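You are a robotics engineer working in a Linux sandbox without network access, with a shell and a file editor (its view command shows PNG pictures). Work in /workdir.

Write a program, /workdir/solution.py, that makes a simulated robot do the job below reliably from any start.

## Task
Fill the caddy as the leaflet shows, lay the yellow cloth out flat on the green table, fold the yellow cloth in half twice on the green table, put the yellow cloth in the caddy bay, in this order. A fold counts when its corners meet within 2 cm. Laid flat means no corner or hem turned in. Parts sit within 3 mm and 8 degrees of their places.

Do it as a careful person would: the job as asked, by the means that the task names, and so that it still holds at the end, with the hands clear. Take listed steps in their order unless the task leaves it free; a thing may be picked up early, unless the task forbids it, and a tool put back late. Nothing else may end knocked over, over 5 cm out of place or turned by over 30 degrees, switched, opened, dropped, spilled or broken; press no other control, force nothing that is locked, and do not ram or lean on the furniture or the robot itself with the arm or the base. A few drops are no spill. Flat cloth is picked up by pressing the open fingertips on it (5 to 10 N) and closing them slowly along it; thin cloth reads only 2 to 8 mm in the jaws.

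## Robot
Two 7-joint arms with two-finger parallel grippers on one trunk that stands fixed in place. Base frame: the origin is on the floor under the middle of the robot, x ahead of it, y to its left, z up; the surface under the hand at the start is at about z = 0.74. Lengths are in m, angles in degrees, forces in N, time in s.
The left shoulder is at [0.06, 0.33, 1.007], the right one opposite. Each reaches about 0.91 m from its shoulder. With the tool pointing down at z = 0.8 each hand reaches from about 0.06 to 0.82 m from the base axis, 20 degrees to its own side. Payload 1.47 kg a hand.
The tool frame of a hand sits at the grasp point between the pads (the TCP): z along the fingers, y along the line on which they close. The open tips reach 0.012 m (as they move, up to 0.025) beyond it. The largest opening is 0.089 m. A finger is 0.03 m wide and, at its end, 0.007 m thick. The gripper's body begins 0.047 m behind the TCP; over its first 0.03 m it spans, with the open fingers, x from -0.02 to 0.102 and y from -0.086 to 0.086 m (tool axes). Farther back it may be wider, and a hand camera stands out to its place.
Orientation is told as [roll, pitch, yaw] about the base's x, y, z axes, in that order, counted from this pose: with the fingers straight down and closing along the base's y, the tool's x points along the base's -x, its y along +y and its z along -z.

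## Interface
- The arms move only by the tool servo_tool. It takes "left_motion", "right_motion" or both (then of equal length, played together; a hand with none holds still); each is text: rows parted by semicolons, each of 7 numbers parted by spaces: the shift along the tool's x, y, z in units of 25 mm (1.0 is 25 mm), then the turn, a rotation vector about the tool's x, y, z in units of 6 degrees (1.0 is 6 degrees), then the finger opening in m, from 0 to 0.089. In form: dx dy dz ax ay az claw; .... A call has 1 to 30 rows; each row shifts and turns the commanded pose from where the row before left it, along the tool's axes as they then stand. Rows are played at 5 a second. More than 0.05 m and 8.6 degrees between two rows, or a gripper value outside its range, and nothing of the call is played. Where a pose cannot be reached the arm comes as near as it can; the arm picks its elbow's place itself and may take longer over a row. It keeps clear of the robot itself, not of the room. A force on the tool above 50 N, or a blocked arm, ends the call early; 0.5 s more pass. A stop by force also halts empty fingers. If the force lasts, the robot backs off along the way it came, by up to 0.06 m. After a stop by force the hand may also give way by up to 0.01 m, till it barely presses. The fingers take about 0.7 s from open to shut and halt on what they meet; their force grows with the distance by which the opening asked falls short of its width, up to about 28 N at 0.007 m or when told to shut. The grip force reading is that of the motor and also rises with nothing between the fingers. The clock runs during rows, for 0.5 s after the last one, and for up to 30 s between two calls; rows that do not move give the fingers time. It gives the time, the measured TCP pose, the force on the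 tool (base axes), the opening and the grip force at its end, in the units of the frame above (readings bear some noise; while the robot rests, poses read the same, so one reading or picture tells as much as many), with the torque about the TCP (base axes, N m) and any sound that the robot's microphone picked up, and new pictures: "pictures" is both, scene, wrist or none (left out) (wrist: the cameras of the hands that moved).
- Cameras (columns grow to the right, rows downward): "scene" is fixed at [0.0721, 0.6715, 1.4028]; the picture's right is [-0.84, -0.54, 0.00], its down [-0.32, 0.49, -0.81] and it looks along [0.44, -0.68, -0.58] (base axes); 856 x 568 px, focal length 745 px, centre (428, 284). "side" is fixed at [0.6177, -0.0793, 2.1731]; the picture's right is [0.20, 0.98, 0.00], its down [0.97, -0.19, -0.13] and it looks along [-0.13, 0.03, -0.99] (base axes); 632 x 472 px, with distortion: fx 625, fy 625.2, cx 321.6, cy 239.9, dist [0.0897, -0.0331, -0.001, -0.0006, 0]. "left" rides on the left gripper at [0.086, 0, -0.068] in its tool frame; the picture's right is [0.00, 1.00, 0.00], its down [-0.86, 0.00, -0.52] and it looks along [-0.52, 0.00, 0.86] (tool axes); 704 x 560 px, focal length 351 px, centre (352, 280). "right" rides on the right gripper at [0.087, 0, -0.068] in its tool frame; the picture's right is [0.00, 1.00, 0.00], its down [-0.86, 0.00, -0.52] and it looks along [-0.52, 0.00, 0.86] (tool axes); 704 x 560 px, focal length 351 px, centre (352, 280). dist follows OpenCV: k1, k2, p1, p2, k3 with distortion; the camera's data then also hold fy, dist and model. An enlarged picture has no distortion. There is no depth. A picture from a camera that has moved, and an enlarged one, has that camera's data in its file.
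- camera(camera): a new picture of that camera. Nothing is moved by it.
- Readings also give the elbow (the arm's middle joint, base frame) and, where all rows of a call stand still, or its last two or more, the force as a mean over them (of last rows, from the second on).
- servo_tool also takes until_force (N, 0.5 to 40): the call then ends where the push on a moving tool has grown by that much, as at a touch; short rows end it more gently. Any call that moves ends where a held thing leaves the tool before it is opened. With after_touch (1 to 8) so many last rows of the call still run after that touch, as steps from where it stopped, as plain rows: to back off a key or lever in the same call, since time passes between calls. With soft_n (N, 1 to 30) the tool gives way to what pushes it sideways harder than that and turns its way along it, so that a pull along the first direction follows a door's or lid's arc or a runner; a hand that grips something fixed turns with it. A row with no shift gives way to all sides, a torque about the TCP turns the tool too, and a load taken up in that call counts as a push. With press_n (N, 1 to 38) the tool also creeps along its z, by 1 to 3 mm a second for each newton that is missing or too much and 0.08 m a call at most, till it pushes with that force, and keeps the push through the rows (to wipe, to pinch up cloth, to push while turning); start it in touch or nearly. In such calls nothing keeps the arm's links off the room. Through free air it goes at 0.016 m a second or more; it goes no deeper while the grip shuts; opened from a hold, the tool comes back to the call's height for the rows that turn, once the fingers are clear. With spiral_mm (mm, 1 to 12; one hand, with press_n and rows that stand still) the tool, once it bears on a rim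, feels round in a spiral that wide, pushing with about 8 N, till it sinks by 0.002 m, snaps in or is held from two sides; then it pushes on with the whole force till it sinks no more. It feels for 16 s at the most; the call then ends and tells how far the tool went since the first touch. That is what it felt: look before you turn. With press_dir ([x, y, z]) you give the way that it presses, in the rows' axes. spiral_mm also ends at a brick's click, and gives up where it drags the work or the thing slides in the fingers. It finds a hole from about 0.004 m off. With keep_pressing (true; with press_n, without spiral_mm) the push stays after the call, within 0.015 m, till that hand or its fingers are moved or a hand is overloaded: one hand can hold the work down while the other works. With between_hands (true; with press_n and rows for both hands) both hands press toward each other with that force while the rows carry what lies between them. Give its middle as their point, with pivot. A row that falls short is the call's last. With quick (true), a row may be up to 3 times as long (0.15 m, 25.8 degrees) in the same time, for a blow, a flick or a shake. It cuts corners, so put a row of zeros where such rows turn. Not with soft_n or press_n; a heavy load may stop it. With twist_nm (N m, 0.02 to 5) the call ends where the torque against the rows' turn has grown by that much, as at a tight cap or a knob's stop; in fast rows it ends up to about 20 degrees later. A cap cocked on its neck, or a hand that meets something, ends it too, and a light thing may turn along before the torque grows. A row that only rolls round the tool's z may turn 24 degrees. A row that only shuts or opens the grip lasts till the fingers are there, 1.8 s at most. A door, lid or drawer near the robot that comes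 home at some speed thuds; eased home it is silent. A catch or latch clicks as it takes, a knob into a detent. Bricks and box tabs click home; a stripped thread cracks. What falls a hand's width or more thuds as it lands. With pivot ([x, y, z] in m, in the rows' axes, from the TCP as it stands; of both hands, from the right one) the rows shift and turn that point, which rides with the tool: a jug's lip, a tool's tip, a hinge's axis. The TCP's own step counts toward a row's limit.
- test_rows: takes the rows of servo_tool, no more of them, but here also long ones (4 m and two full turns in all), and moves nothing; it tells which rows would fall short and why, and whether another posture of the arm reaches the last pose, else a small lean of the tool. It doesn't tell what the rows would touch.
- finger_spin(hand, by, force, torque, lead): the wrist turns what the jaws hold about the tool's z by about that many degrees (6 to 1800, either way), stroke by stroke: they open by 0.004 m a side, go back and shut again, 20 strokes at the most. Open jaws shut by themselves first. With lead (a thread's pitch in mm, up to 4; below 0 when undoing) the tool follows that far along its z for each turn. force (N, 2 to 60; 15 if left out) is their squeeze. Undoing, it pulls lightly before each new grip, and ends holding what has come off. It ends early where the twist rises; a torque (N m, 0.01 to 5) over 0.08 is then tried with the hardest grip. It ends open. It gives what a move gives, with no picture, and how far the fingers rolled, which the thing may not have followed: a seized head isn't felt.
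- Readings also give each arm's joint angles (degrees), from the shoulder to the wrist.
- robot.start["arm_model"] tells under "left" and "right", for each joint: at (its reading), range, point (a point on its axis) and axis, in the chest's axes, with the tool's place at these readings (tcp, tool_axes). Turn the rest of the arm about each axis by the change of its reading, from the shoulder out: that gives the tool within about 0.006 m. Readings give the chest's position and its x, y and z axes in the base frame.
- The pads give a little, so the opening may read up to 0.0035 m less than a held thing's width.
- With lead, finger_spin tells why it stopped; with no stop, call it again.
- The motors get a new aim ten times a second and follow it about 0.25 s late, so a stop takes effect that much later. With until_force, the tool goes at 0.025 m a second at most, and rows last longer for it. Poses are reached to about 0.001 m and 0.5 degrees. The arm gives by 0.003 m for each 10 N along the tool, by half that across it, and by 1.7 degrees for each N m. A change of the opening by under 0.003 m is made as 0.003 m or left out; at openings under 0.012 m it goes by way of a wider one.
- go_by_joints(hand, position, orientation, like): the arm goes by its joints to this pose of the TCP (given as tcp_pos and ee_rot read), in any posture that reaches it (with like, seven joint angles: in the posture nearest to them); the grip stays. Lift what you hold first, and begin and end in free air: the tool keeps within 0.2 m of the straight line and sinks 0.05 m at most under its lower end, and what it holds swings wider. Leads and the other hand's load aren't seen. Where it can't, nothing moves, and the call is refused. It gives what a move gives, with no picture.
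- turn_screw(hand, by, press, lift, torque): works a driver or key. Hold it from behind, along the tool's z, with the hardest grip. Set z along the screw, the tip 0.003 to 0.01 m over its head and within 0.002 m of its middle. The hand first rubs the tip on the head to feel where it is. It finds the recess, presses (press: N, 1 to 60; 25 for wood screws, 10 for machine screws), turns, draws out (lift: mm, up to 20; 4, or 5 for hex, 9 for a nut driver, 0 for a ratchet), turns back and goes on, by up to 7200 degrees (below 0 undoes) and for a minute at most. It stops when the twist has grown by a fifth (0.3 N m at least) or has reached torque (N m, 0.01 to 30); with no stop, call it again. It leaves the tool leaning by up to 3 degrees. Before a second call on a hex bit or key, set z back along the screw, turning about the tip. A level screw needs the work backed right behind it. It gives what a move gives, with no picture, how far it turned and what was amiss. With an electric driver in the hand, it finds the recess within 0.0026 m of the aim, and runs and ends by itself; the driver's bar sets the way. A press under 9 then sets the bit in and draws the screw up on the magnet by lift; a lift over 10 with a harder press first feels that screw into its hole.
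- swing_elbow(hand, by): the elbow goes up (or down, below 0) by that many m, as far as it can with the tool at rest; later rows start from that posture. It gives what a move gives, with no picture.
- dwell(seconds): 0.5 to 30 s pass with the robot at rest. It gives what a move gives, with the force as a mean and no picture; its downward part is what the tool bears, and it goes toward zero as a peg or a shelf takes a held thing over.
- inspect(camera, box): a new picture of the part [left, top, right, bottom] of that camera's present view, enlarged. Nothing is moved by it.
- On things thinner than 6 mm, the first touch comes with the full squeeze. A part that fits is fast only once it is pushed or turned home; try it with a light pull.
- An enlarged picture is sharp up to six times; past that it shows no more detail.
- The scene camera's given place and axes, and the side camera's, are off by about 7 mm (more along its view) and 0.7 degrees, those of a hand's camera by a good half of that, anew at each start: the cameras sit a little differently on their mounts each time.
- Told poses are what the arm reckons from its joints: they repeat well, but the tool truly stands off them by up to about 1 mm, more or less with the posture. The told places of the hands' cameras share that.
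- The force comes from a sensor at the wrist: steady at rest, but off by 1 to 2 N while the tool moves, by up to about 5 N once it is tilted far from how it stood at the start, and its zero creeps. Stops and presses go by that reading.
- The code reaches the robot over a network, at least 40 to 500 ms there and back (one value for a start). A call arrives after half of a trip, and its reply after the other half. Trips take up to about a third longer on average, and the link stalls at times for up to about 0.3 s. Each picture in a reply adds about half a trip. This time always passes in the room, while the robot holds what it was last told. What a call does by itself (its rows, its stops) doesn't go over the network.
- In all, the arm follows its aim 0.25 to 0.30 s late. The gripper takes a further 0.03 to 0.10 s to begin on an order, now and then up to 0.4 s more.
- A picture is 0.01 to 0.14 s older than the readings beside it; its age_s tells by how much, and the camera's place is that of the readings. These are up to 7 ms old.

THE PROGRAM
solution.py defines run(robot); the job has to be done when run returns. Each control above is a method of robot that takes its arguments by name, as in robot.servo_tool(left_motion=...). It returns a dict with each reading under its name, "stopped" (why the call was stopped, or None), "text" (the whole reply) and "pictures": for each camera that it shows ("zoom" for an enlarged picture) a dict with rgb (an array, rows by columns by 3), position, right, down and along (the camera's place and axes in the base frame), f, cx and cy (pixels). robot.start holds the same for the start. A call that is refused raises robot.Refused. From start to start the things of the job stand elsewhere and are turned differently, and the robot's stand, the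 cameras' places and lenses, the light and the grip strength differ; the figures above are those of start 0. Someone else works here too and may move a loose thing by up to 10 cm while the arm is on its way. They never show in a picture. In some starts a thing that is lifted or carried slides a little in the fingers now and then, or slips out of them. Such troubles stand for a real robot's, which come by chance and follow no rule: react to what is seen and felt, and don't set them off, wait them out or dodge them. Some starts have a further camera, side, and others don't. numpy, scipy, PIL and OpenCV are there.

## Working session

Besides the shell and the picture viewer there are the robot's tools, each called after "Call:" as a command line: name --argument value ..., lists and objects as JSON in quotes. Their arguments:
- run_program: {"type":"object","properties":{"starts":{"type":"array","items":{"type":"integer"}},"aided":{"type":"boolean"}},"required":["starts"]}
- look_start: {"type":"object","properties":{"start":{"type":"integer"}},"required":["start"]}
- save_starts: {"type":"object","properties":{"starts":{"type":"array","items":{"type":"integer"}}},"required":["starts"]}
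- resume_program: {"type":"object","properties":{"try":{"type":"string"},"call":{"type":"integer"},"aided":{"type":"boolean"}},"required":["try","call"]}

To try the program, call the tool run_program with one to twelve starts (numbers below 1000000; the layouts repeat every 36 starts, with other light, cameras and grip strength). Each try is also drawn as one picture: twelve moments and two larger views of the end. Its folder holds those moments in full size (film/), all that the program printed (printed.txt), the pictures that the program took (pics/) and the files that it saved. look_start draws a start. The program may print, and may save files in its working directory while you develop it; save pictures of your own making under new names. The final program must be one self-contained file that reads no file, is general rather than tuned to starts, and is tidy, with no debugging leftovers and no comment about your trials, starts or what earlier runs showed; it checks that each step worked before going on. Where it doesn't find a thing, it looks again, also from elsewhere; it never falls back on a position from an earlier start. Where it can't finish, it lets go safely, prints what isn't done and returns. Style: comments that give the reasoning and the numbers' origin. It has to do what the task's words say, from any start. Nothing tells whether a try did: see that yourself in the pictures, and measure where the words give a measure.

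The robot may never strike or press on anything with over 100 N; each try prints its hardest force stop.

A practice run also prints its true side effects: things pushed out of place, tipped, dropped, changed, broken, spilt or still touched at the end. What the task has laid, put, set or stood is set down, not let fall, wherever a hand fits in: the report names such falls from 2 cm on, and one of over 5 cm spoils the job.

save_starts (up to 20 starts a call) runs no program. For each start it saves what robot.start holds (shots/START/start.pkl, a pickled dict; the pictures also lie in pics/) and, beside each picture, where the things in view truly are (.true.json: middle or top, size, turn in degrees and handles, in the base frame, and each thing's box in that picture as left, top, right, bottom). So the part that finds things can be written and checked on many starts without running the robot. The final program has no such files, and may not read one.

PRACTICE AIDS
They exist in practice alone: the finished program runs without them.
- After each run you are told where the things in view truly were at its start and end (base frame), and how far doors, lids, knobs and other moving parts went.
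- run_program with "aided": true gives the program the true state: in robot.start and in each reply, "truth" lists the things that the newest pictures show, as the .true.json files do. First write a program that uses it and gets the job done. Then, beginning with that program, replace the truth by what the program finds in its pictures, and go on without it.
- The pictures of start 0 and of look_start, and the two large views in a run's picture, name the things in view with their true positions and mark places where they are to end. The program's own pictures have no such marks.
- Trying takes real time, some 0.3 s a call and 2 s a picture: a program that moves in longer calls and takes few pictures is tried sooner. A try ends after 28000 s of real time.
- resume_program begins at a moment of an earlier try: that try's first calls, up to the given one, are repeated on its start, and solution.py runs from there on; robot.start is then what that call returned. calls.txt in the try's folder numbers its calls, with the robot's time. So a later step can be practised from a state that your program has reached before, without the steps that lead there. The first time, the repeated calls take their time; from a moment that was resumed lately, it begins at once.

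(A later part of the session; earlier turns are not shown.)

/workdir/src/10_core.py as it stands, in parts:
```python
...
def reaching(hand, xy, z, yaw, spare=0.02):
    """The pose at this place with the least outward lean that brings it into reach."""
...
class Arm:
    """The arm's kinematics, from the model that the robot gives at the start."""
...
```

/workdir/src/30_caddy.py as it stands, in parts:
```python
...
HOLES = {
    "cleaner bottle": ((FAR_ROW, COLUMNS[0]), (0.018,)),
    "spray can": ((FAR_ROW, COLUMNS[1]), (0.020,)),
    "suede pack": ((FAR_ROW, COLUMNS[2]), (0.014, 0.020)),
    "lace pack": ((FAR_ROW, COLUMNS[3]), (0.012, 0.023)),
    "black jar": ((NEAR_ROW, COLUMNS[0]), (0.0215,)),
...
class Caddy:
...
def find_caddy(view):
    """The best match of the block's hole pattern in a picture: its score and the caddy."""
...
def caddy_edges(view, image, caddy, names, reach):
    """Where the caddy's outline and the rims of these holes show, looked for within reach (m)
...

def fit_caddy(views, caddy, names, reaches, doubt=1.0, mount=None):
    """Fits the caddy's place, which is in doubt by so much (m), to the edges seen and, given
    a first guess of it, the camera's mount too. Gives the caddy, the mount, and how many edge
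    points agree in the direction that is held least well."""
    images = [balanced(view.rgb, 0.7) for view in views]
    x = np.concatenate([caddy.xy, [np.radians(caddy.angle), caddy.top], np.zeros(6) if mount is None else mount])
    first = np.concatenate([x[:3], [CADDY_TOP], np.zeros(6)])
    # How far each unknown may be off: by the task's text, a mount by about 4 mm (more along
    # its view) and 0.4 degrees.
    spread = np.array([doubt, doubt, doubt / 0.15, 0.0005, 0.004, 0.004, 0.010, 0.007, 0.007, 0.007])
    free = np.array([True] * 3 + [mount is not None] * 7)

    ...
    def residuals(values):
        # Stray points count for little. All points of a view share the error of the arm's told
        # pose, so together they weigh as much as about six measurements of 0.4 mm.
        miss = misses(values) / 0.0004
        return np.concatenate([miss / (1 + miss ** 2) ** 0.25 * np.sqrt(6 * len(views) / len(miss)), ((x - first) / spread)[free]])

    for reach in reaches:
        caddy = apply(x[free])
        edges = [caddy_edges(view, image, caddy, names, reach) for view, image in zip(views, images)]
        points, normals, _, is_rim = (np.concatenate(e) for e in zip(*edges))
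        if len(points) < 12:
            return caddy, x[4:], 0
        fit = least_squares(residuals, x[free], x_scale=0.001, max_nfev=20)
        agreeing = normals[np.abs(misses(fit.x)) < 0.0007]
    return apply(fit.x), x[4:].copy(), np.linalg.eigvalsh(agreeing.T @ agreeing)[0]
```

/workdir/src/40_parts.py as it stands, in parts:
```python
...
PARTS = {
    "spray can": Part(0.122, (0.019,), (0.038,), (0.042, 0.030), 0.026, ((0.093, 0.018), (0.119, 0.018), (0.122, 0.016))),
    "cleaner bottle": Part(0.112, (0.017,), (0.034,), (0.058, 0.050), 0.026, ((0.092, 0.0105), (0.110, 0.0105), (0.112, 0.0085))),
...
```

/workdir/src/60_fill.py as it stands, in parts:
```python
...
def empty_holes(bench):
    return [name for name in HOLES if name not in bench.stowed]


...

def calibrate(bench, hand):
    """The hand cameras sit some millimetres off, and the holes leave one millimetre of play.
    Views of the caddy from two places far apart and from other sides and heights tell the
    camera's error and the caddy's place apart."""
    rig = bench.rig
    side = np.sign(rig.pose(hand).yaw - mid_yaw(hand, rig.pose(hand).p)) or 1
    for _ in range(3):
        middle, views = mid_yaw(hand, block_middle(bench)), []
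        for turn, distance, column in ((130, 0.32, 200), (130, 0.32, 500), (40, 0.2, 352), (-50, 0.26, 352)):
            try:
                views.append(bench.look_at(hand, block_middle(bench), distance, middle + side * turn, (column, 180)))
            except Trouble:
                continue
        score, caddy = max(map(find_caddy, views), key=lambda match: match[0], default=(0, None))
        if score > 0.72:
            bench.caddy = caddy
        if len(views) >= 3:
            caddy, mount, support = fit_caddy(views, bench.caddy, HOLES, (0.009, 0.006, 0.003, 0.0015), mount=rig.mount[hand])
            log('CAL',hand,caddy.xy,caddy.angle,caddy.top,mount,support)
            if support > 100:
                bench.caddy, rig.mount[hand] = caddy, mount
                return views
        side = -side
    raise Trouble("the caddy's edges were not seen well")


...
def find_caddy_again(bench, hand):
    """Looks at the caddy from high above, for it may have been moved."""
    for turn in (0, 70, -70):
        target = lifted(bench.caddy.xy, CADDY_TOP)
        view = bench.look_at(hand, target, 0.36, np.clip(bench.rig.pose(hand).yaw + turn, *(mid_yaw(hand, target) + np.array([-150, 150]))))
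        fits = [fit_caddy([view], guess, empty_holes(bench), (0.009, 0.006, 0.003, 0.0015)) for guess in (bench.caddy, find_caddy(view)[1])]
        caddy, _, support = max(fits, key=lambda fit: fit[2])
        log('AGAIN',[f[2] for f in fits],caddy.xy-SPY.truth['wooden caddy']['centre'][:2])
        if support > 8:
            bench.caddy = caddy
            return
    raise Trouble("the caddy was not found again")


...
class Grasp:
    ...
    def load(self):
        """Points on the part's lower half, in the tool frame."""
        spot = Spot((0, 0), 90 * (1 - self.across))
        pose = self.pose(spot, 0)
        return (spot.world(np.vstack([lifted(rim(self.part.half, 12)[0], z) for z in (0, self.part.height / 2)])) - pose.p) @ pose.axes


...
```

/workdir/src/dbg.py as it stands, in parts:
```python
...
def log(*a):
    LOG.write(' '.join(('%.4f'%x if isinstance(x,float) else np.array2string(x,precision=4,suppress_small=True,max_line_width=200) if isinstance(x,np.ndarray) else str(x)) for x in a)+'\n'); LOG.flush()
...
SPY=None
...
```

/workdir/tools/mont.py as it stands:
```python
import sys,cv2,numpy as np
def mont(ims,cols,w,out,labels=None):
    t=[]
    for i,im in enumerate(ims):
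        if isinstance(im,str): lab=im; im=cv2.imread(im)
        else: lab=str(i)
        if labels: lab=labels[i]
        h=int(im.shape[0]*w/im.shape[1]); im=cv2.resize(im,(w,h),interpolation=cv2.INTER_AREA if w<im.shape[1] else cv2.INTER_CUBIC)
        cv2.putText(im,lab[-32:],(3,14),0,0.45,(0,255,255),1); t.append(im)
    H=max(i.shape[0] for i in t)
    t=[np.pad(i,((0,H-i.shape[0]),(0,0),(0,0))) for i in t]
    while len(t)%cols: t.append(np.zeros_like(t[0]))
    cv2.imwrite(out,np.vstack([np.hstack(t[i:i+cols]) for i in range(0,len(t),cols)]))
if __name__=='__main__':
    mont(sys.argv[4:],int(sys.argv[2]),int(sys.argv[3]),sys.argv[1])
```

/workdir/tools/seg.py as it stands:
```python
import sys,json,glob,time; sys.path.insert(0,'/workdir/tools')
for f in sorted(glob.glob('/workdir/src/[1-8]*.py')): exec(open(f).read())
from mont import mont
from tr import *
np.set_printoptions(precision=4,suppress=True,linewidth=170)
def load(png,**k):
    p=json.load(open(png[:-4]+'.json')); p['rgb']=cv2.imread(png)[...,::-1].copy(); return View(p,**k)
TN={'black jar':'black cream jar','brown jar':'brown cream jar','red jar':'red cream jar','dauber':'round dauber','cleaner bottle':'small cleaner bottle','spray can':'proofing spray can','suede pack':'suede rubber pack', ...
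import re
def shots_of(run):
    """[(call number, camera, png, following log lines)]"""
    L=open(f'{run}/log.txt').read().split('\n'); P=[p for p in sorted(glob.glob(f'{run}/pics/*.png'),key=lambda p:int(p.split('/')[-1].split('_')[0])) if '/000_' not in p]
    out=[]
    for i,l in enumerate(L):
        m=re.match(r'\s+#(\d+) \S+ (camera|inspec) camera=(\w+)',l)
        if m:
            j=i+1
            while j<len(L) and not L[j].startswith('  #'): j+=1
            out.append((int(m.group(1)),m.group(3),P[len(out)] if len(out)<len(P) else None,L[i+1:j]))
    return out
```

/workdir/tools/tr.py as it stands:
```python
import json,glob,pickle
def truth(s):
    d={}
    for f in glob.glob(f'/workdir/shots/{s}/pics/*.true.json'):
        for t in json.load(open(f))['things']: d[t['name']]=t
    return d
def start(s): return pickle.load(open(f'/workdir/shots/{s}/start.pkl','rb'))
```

View /workdir/v/a.png

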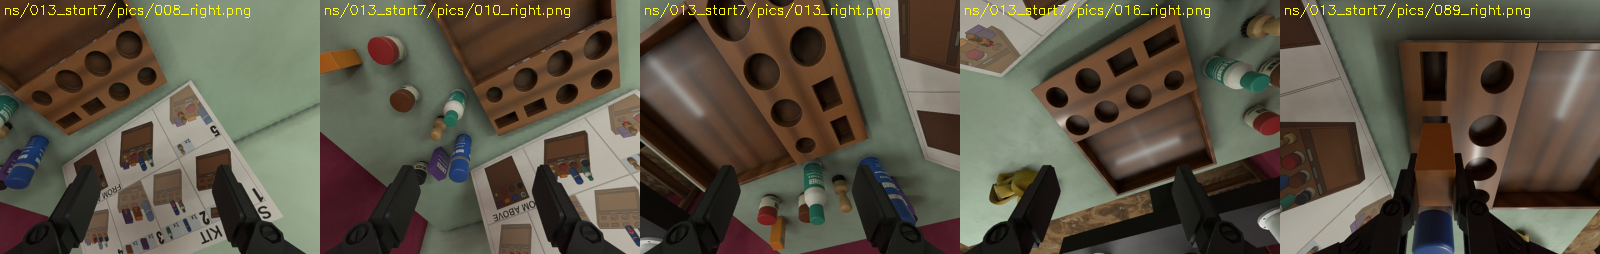

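```bash
cd /workdir; python3 - <<'E'
s=open('src/30_caddy.py').read()
s=s.replace('''reaches, doubt=1.0, mount=None):''','''reaches, doubt=1.0, mount=None, apparent=None):''')
s=s.replace('''    a first guess of it, the camera's mount too. Gives the caddy, the mount, and how many edge
    points agree in the direction that is held least well."""''','''    a first guess of it and where the caddy seems to be in each view, the camera's mount too.
    Gives the caddy, the mount, and how many edge points agree in the direction that is held
    least well."""''')
s=s.replace('''        edges = [caddy_edges(view, image, caddy, names, reach) for view, image in zip(views, images)]
''','''        places, apparent = apparent or [caddy] * len(views), None
        edges = [caddy_edges(view, image, place, names, reach) for view, image, place in zip(views, images, places)]
''').replace("max_nfev=20)\n        agreeing","max_nfev=40)\n        agreeing")
open('src/30_caddy.py','w').write(s)
s=open('src/60_fill.py').read()
a=s.index("        score, caddy = max(map(find_caddy, views)"); b=s.index("        side = -side")
s=s[:a]+'''        if len(views) >= 3:
            apparent = [spot_caddy(bench, view)[0] for view in views]
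            caddy, mount, support = fit_caddy(views, apparent[-1], HOLES, (0.003, 0.004, 0.0015), mount=rig.mount[hand], apparent=apparent)
            log('CAL',hand,caddy.xy,caddy.angle,caddy.top,mount,support)
            # A good view brings about 135 agreeing points.
            if support > 100 * len(views):
                bench.caddy, rig.mount[hand] = caddy, mount
                return views
'''+s[b:]
s=s.replace('''def calibrate(bench, hand):''','''def spot_caddy(bench, view):
    """The caddy as one picture shows it, near its known place or elsewhere, and the fit's support."""
    fits = [fit_caddy([view], guess, empty_holes(bench), (0.009, 0.006, 0.003, 0.0015)) for guess in (bench.caddy, find_caddy(view)[1])]
    return max(fits, key=lambda fit: fit[2])[::2]


def calibrate(bench, hand):''')
a=s.index("        fits = [fit_caddy([view], guess, empty_holes(bench), (0.009, 0.006, 0.003, 0.0015)) for guess in (bench.caddy, find_caddy(view)[1])]\n        caddy, _"); b=s.index("        if support > 8:")
s=s[:a]+"        caddy, support = spot_caddy(bench, view)\n        log('AGAIN',support,caddy.xy-SPY.truth['wooden caddy']['centre'][:2])\n"+s[b:]
open('src/60_fill.py','w').write(s)
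s=open('src/40_parts.py').read()
s=s.replace("(0.038,), (0.042, 0.030)","(0.038,), (0.054, 0.048)")
open('src/40_parts.py','w').write(s)
E
cat > /tmp/a.py <<'E'
exec(open('/workdir/tools/seg.py').read())
class B: stowed=set()
for r in sorted(glob.glob('runs/013_*'))[int(sys.argv[1])::2]:
    s=int(r.split('start')[1]); C=np.array(truth(s)['wooden caddy']['centre'][:2]); S=shots_of(r); o=str(s)
    for k,x in enumerate(S):
        if x[3] and x[3][0].startswith('CAL'):
            views=[load(y[2]) for y in S[k-3:k+1]]; b=B(); b.caddy=Caddy(C+(0.012,-0.01),2); t0=time.time()
            ap=[spot_caddy(b,v) for v in views]; c,m,su=fit_caddy(views,ap[-1][0],HOLES,(0.003,0.004,0.0015),mount=np.zeros(6),apparent=[a[0] for a in ap])
            o+=' | %s %s %d min%d %.1fs'%((1000*(c.xy-C)).round(1),(1000*m).round(1),su,min(a[1] for a in ap),time.time()-t0)
    print(o)
E
python3 /tmp/a.py 0 & python3 /tmp/a.py 1; wait
```

```text
18 | [0.2 0.3] [ 2.4 -2.6  0.1  2.4  3.6 -2.4] 551 min81 1.1s | [0.3 0.8] [ 0.3 -1.1  7.  -4.1  1.3 -6. ] 529 min23 1.3s
20 | [0.4 0.9] [-2.2 -1.  -4.7 -2.8 -7.6 -2.5] 565 min47 1.9s | [0.1 0.6] [-1.4 -0.5 -5.6 -4.   2.2 -2. ] 546 min29 1.0s
25 | [-0.2 -0.1] [ 2.2  2.8 -0.7 -6.7  3.9 -1.9] 515 min51 1.1s | [-0.1  0.2] [ 3.   4.6 -2.8  0.6  0.7 -8.1] 542 min44 1.1s
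31 | [-0.9  0.5] [ -0.6   1.7 -13.    1.9  -0.   -1. ] 537 min20 1.0s | [0.4 0.5] [-2.1  1.8 -4.6 -0.6 -5.5 -1.6] 562 min30 1.1s
33 | [ 0.5 -0.1] [ 2.  -0.3 -4.7  2.   3.9  3. ] 555 min51 1.6s | [-0.5 -0.8] [-3.2 -4.8 -2.8  0.2  2.8  3.1] 556 min98 1.0s
7 | [1.5 0.5] [  2.9  -5.8 -11.2   7.1   3.5   0.6] 557 min37 1.1s | [ 0.  -0.1] [-1.2 -0.2  3.5 -0.9 -9.4  0.2] 529 min75 0.8s
15 | [ 0.3 -0.8] [ 2.  -0.6  1.3  0.3  5.3  2.2] 552 min90 1.2s | [ 0.3 -0.3] [-2.9 -2.7 -0.8  0.7  0.  -1.6] 503 min68 1.5s
2 | [0.5 0. ] [ 2.8  2.5 10.8 -5.3 -6.1  2.1] 556 min31 2.0s | [0.5 0.6] [ 1.3 -0.3  1.6 -6.3 -4.7 -2.7] 530 min87 1.0s
23 | [-1.   0.8] [-1.9 -1.1 -3.6  4.1 -5.4 -4.9] 545 min84 1.7s | [-0.5  0. ] [ 1.4 -2.8  6.  -4.9 -2.7  0.4] 538 min28 1.1s
28 | [-0.4  0.7] [-3.1  0.6  1.7  1.  -3.  -3.8] 544 min101 1.0s | [0.5 0.3] [ 2.6  0.2  6.7 -6.8 -0.4  0.3] 548 min31 1.8s
32 | [0.4 0. ] [-1.2  1.2 -2.9 -1.4 -0.   3.2] 563 min47 1.0s | [0.1 0.5] [-0.3 -2.3  0.6  4.5 -1.2 -2.2] 577 min64 1.1s
4 | [ 0.2 -0.2] [-0.1 -2.8  3.  -2.7 -1.   1. ] 570 min48 0.9s | [-0.2  0.6] [ 1.6 -0.7 -1.2  2.   2.2  2.4] 521 min101 0.8s
```

```bash
cd /workdir; cp -r src /tmp/src_items; python3 - <<'E'
exec(open('tools/seg.py').read())
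import collections
K=collections.Counter(tuple(np.round(truth(s)['wooden caddy']['centre'][:2],2)) for s in range(36))
arm=Arm('right',start(0))
for (cx,cy),n in sorted(K.items()):
    o=[]
    for dx,dy in((-0.19,0.17),(-0.19,0.32),(-0.19,0.47),(-0.04,0.17),(0.11,0.17)):
        p=reaching('right',(cx+dx,cy+dy),0.767,-90,0.015); o.append(int(np.linalg.norm(p.lean)))
    print(cx,cy,n,o,'left far',int(np.linalg.norm(reaching('left',(cx+0.11,cy+0.17),0.767,90,0.015).lean)),int(np.linalg.norm(reaching('left',(cx+0.11,cy+0.47),0.767,90,0.015).lean)))
E
ls runs/006_start0/*.jpg runs/006_start6/*.jpg; python3 tools/mont.py v/a.png 7 230 $(for s in 0 6 11 12 13 17 19; do ls runs/006_start$s/d*.jpg | grep -v hang; done)
```

```text
0.43 -0.01 2 [0, 0, 27, 0, 0] left far 0 0
0.43 0.09 1 [0, 14, 75, 0, 14] left far 0 0
0.48 -0.16 1 [0, 0, 0, 0, 0] left far 0 0
0.48 -0.06 5 [0, 0, 17, 0, 0] left far 0 0
0.48 -0.01 1 [0, 0, 33, 0, 3] left far 0 0
0.53 -0.21 1 [0, 0, 0, 0, 0] left far 0 0
0.53 -0.16 1 [0, 0, 0, 0, 0] left far 0 0
0.53 -0.11 3 [0, 0, 9, 0, 0] left far 0 0
0.53 -0.06 2 [0, 0, 21, 0, 5] left far 0 0
0.53 -0.01 7 [0, 0, 39, 0, 12] left far 0 0
0.53 0.04 3 [0, 9, 75, 0, 24] left far 0 0
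0.58 -0.16 1 [0, 0, 2, 0, 3] left far 0 0
0.58 -0.11 1 [0, 0, 14, 0, 9] left far 0 0
0.58 -0.06 3 [0, 0, 27, 0, 14] left far 0 0
0.58 -0.01 1 [0, 2, 51, 0, 23] left far 0 0
0.63 -0.31 1 [0, 0, 0, 0, 0] left far 33 0
0.63 -0.06 1 [0, 0, 36, 0, 27] left far 3 0
0.63 -0.01 1 [0, 9, 75, 3, 39] left far 0 0
runs/006_start0/d01_crumple.jpg
runs/006_start0/d02_kite.jpg
runs/006_start0/d03_hang.jpg
runs/006_start0/d04_laid.jpg
runs/006_start0/d05_hang.jpg
runs/006_start0/d06_laid.jpg
runs/006_start0/d07_free.jpg
runs/006_start0/d08_hang.jpg
runs/006_start6/d01_crumple.jpg
runs/006_start6/d02_kite.jpg
```

View /workdir/v/a.png

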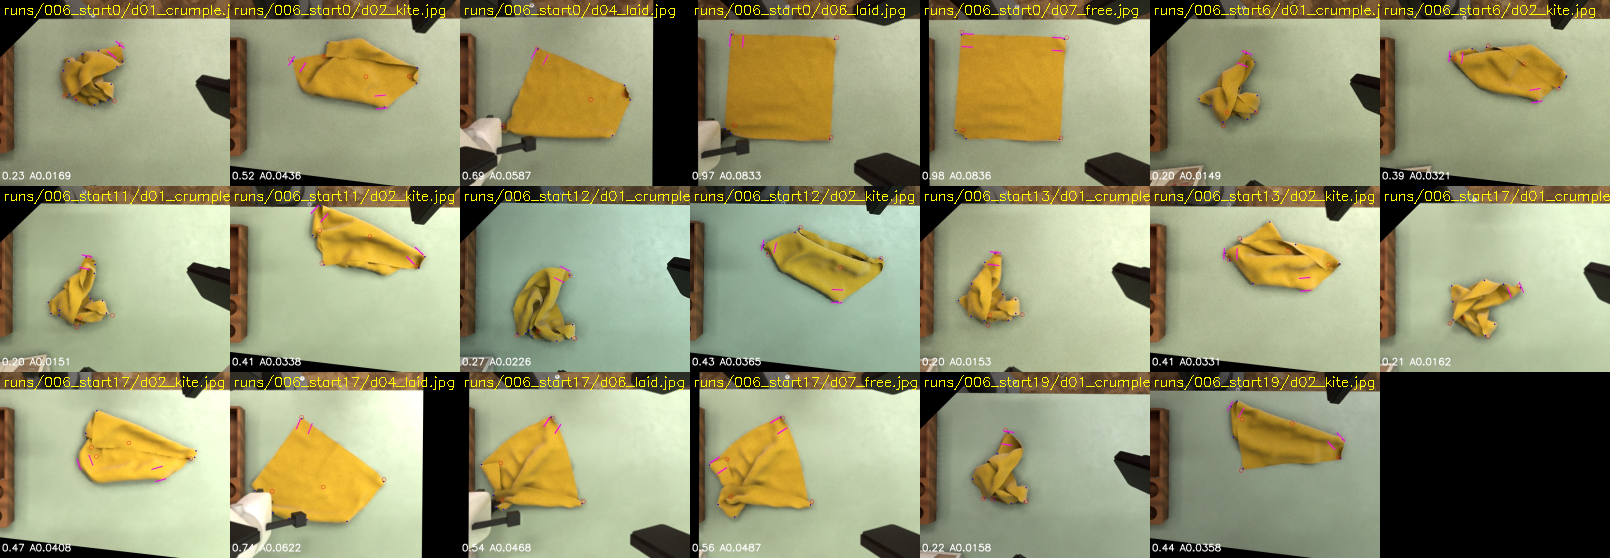

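```bash
cd /workdir; ls; wc -l src/* exp*.py; cat src/10_core.py
```

```text
exp1.py
exp2.py
exp3.py
lib0.py
log.txt
pics
runs
shots
solution.py
src
start0
tools
v
  301 src/10_core.py
   55 src/20_see.py
  155 src/30_caddy.py
  204 src/40_parts.py
  146 src/50_bench.py
  331 src/60_fill.py
   39 src/dbg.py
    4 src/layouts.py
  121 exp1.py
   22 exp2.py
   10 exp3.py
 1388 total
from functools import cached_property
from itertools import product

import numpy as np
import cv2
from scipy.ndimage import gaussian_filter1d, map_coordinates
from scipy.optimize import least_squares
from scipy.spatial.transform import Rotation

# ---------------------------------------------------------------- the robot

TABLE = 0.74                # table height, from the task's text
TIP = 0.025                 # nearly shut fingertips reach this far beyond the TCP
WIDE = 0.089                # largest opening
SHOULDER = {"left": np.array([0.06, 0.33, 1.007]), "right": np.array([0.06, -0.33, 1.007])}
# From the arm model: upper arm and forearm together are 0.649 m long; the TCP lies
# 0.247 m beyond the wrist along the tool and 0.076 m beside it.
ARM, WRIST_BACK, WRIST_SIDE = 0.649, 0.247, 0.076
DOWN = np.diag([-1.0, 1.0, -1.0])   # tool axes at roll, pitch and yaw 0


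class Trouble(Exception):
    """A step did not go as planned; the caller looks again and decides anew."""


def unit(v):
    return np.asarray(v, float) / max(np.linalg.norm(v), 1e-9)


def heading(v):
    return np.degrees(np.arctan2(v[1], v[0]))


def towards(angle):
    return np.array([np.cos(np.radians(angle)), np.sin(np.radians(angle))])


def wrap(angle, period=360.0):
    return (angle + period / 2) % period - period / 2


def lean_matrix(lean):
    return cv2.Rodrigues(np.radians([lean[1], -lean[0], 0.0]))[0]


class Pose:
    """A TCP pose: place, yaw, and lean (the level direction in which the fingers point
    away from straight down; its length is the angle). The yaw is not wrapped, so that
    a move between two poses turns the way that the last joint has room for."""

    def __init__(self, xy, z, yaw, lean=(0.0, 0.0)):
        self.p = np.array([xy[0], xy[1], z], float)
        self.yaw = float(yaw)
        self.lean = np.array(lean, float)
        c, s = towards(yaw)
        self.axes = lean_matrix(self.lean) @ np.array([[c, -s, 0], [s, c, 0], [0, 0, 1]]) @ DOWN

    def world(self, points):
        return self.p + np.asarray(points) @ self.axes.T

    def at(self, z):
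        return Pose(self.p, z, self.yaw, self.lean)

    def shifted(self, d):
        return Pose(self.p + d, self.p[2] + d[2], self.yaw, self.lean)

    def mix(self, other, t):
        p = self.p + t * (other.p - self.p)
        return Pose(p, p[2], self.yaw + t * (other.yaw - self.yaw), self.lean + t * (other.lean - self.lean))


def azimuth(hand, p):
    return heading(np.asarray(p[:2]) - SHOULDER[hand][:2])


def mid_yaw(hand, p):
    """The yaw at which the last joint is in the middle of its range."""
    return azimuth(hand, p) + (180.0 if hand == "left" else -180.0)


def yaw_choices(hand, p, yaw, period=180.0):
    """The yaws, whole periods apart, that the last joint (175 degrees each way) allows."""
    all_turns = yaw + period * np.arange(-round(720 / period), round(720 / period) + 1)
    return [y for y in all_turns if abs(y - mid_yaw(hand, p)) <= 172]


def stretch_of(hand, pose):
    """Distance from shoulder to wrist at this pose."""
    z = pose.axes[:, 2]
    d = pose.p - WRIST_BACK * z - SHOULDER[hand]
    along = d @ z
    return np.hypot(along, np.linalg.norm(d - along * z) - WRIST_SIDE)


def reaching(hand, xy, z, yaw, spare=0.02):
    """The pose at this place with the least outward lean that brings it into reach."""
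    out = towards(azimuth(hand, xy))
    for angle in range(0, 76, 3):
        pose = Pose(xy, z, yaw, angle * out)
        if stretch_of(hand, pose) <= ARM - spare:
            break
    return pose


class Arm:
    """The arm's kinematics, from the model that the robot gives at the start."""

    def __init__(self, hand, start):
        model, chest = start["arm_model"][hand], np.array(start["chest position"])
        self.hand, self.at, self.range = hand, np.array(model["at"]), np.array(model["range"])
        self.axis, self.point = [unit(a) for a in model["axis"]], np.array(model["point"]) + chest
        self.tcp, self.tool = np.array(model["tcp"]) + chest, np.array(model["tool_axes"]).T

    def forward(self, joints):
        """The TCP, the tool's axes, and a point on each joint's axis and its direction."""
        turn, shift, points, axes = np.eye(3), np.zeros(3), [], []
        for axis, point, angle in zip(self.axis, self.point, np.radians(joints - self.at)):
            points.append(turn @ point + shift)
            axes.append(turn @ axis)
            turn = turn @ cv2.Rodrigues(axis * angle)[0]
            shift = points[-1] - turn @ point
        return turn @ self.tcp + shift, turn @ self.tool, np.array(points), np.array(axes)

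    def solve(self, pose):
        """The joint angles for a pose with the elbow straight up (third joint at 0), which
        keeps it from the wall and the wrist from its ends; None if there are none."""
        if stretch_of(self.hand, pose) > ARM:
            return None
        sign = 1 if self.hand == "left" else -1
        joints = np.array([azimuth(self.hand, pose.p), 10, 0, 95, 0, 70, sign * (pose.yaw - mid_yaw(self.hand, pose.p))])
        free = np.arange(7) != 2
        for _ in range(25):
            tcp, tool, points, axes = self.forward(joints)
            miss = np.concatenate([pose.p - tcp, 0.3 * cv2.Rodrigues(pose.axes @ tool.T)[0].ravel()])
            if np.linalg.norm(miss) < 0.0005:
                # The elbow is straight at 23 degrees; near that the tool can't be steered.
                inside = np.all(joints > self.range[:, 0] + 5) and np.all(joints < self.range[:, 1] - 5) and joints[3] > 40
                return joints if inside and abs(joints[4]) < 100 else None
            slopes = np.vstack([np.cross(axes, tcp - points).T, 0.3 * axes.T])[:, free]
            step = np.degrees(np.linalg.solve(slopes.T @ slopes + 1e-5 * np.eye(6), slopes.T @ miss))
            joints[free] += step * min(1, 25 / np.abs(step).max())
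        return None


class Rig:
    """Moves in the base frame, on top of the robot's rows."""

    def __init__(self, robot):
        self.robot = robot
        self.now = dict(robot.start)
        self.arms = {h: Arm(h, robot.start) for h in SHOULDER}
        self.asked = {h: 0.0 if self.width(h) < 0.012 else self.width(h) for h in SHOULDER}
        self.aim = {h: None for h in SHOULDER}              # the commanded poses, where known
        self.mount = {h: np.zeros(6) for h in SHOULDER}     # corrections of the hand cameras

    def note(self, reply):
        self.now.update(reply)
        return reply

    @staticmethod
    def check(stopped):
        if stopped:
            raise Trouble(stopped)

    def width(self, hand):
        return self.now[hand + "_grip_width"]

    def force(self, hand):
        return np.array(self.now[hand + "_contact_force"], float)

    def joints(self, hand):
        return np.array(self.now[hand + "_joint angles"], float)

    def pose(self, hand):
        p, joints = self.now[hand + "_tcp_pos"], self.joints(hand)
        axes = Rotation.from_euler("xyz", self.now[hand + "_ee_rot"], degrees=True).as_matrix() @ DOWN
        lean = unit(axes[:2, 2]) * np.degrees(np.arccos(np.clip(-axes[2, 2], -1, 1)))
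        yaw = heading(lean_matrix(lean).T @ axes @ DOWN[:, 0])
        near = mid_yaw(hand, p) + (joints[6] if hand == "left" else -joints[6])
        return Pose(p, p[2], near + wrap(yaw - near), lean)

    def commanded(self, hand):
        """Rows count from the commanded pose. The arm rests up to 1 mm and 0.5 degrees off
        it, so the reading stands in for it only where it is not known."""
        aim = self.aim[hand]
        return aim if aim is not None and self.is_at(hand, aim, 0.002, 1.0) else self.pose(hand)

    def is_at(self, hand, pose, within=0.003, degrees=2.5):
        now = self.pose(hand)
        return (np.linalg.norm(now.p - pose.p) < within
                and np.hypot(now.yaw - pose.yaw, np.linalg.norm(now.lean - pose.lean)) < degrees)

    def swing(self, hand, pose, joints):
        """Goes to a pose by the joints, each turning evenly to these angles. The robot refuses
        a swing that strays far from the straight line; such a one is made in three parts."""
        def attempt(position, axes, like):
            angles = Rotation.from_matrix(axes @ DOWN).as_euler("xyz", degrees=True)
            try:
                self.note(self.robot.go_by_joints(hand=hand, position=position.tolist(), orientation=angles.tolist(), like=like.tolist()))
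            except self.robot.Refused:
                return "the move was refused"
            return self.now["stopped"]

        first, self.aim[hand] = self.joints(hand), pose
        stopped = attempt(pose.p, pose.axes, joints)
        if stopped == "the move was refused":
            for between in (first + (joints - first) / 3, joints - (joints - first) / 3):
                self.check(attempt(*self.arms[hand].forward(between)[:2], between))
            stopped = attempt(pose.p, pose.axes, joints)
        return stopped

    def play(self, rows, **options):
        """Plays rows of any number; tells why they were stopped, or None."""
        if "press_n" in options:
            self.aim.update({hand: None for hand in rows})
        for i in range(0, len(next(iter(rows.values()))), 30):
            texts = {h + "_motion": ";".join(" ".join("%.5f" % v for v in row) for row in r[i:i + 30])
                     for h, r in rows.items()}
            if self.note(self.robot.servo_tool(**texts, **options))["stopped"]:
                self.aim.update({hand: None for hand in rows})
                return self.now["stopped"]
        return None

    def go(self, ways, grip=None, speed=0.22, settle=0, **options):
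        """Moves one or both hands, in step, through their lists of poses."""
        ways = {h: [self.commanded(h)] + (w if isinstance(w, list) else [w]) for h, w in ways.items()}
        for hand in ways if grip is not None else ():
            self.asked[hand] = grip
        rows = {h: [] for h in ways}
        turn = 16.0 if options.get("quick") else 8.0        # degrees a row; 8.6 are allowed
        for k in range(len(next(iter(ways.values()))) - 1):
            count = max(max(np.linalg.norm(w[k + 1].p - w[k].p) / (speed / 5),
                            np.hypot(w[k + 1].yaw - w[k].yaw, np.linalg.norm(w[k + 1].lean - w[k].lean)) / turn)
                        for w in ways.values())
            count = max(1, int(np.ceil(count)))
            for hand, w in ways.items():
                steps = [w[k].mix(w[k + 1], i / count) for i in range(count + 1)]
                for a, b in zip(steps, steps[1:]):
                    spin = Rotation.from_matrix(a.axes.T @ b.axes).as_rotvec(degrees=True)
                    rows[hand].append([*(a.axes.T @ (b.p - a.p) / 0.025), *(spin / 6), self.asked[hand]])
        for hand in ways:
            self.aim[hand] = ways[hand][-1]
            rows[hand] += [[0] * 6 + [self.asked[hand]]] * settle
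        return self.play(rows, **options)

    def fingers(self, hands, openings, **options):
        """Sets the openings one after the other, with the tools at rest."""
        for hand in hands:
            self.asked[hand] = openings[-1]
        return self.play({h: [[0] * 6 + [w] for w in openings] for h in hands}, **options)

    def look(self, hand):
        picture = self.note(self.robot.camera(camera=hand))["pictures"][hand]
        return View(picture, self.mount[hand], self.width(hand))


class View:
    """A picture with its pinhole camera, corrected by a shift and a turn in its own axes."""

    def __init__(self, picture, mount=np.zeros(6), opening=WIDE):
        self.rgb, self.opening = picture["rgb"], opening
        self.told_origin = np.array(picture["position"], float)
        told = np.column_stack([picture["right"], picture["down"], picture["along"]])
        self.told_axes = Rotation.from_matrix(told).as_matrix()
        self.lens = np.array([[picture["f"], 0, picture["cx"] - 0.5],
                              [0, picture.get("fy", picture["f"]), picture["cy"] - 0.5], [0, 0, 1]])
        if picture.get("dist") is not None:
            self.rgb = cv2.undistort(self.rgb, self.lens, np.array(picture["dist"], float))
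        self.correct(mount)

    @cached_property
    def image(self):
        return balanced(self.rgb)

    @cached_property
    def masks(self):
        return colour_masks(self.image)

    def correct(self, mount):
        self.origin = self.told_origin + self.told_axes @ mount[:3]
        self.axes = self.told_axes @ Rotation.from_rotvec(mount[3:]).as_matrix()

    def pixel(self, points):
        q = (np.asarray(points, float) - self.origin) @ self.axes @ self.lens.T
        return q[..., :2] / np.maximum(q[..., 2:], 1e-6)

    def pixel_size(self, point):
        return max((point - self.origin) @ self.axes[:, 2], 0.02) / self.lens[0, 0]

    def point(self, pixels, z):
        """Where the rays through these pixels meet the level z."""
        pixels = np.asarray(pixels, float)
        rays = np.concatenate([pixels, np.ones_like(pixels[..., :1])], -1) @ np.linalg.inv(self.lens).T @ self.axes.T
        return self.origin + rays * (z - self.origin[2]) / rays[..., 2:]

    def from_above(self, image, corner, size, z, step=0.001):
        """The image laid out on the level z: rows run along x and columns along y from the corner."""
        level = np.column_stack([[0, step, 0], [step, 0, 0], np.array([*corner, z]) - self.origin])
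        shape = (int(size[1] / step), int(size[0] / step))
        return cv2.warpPerspective(image, self.lens @ self.axes.T @ level, shape,
                                   flags=cv2.INTER_LINEAR | cv2.WARP_INVERSE_MAP)
```

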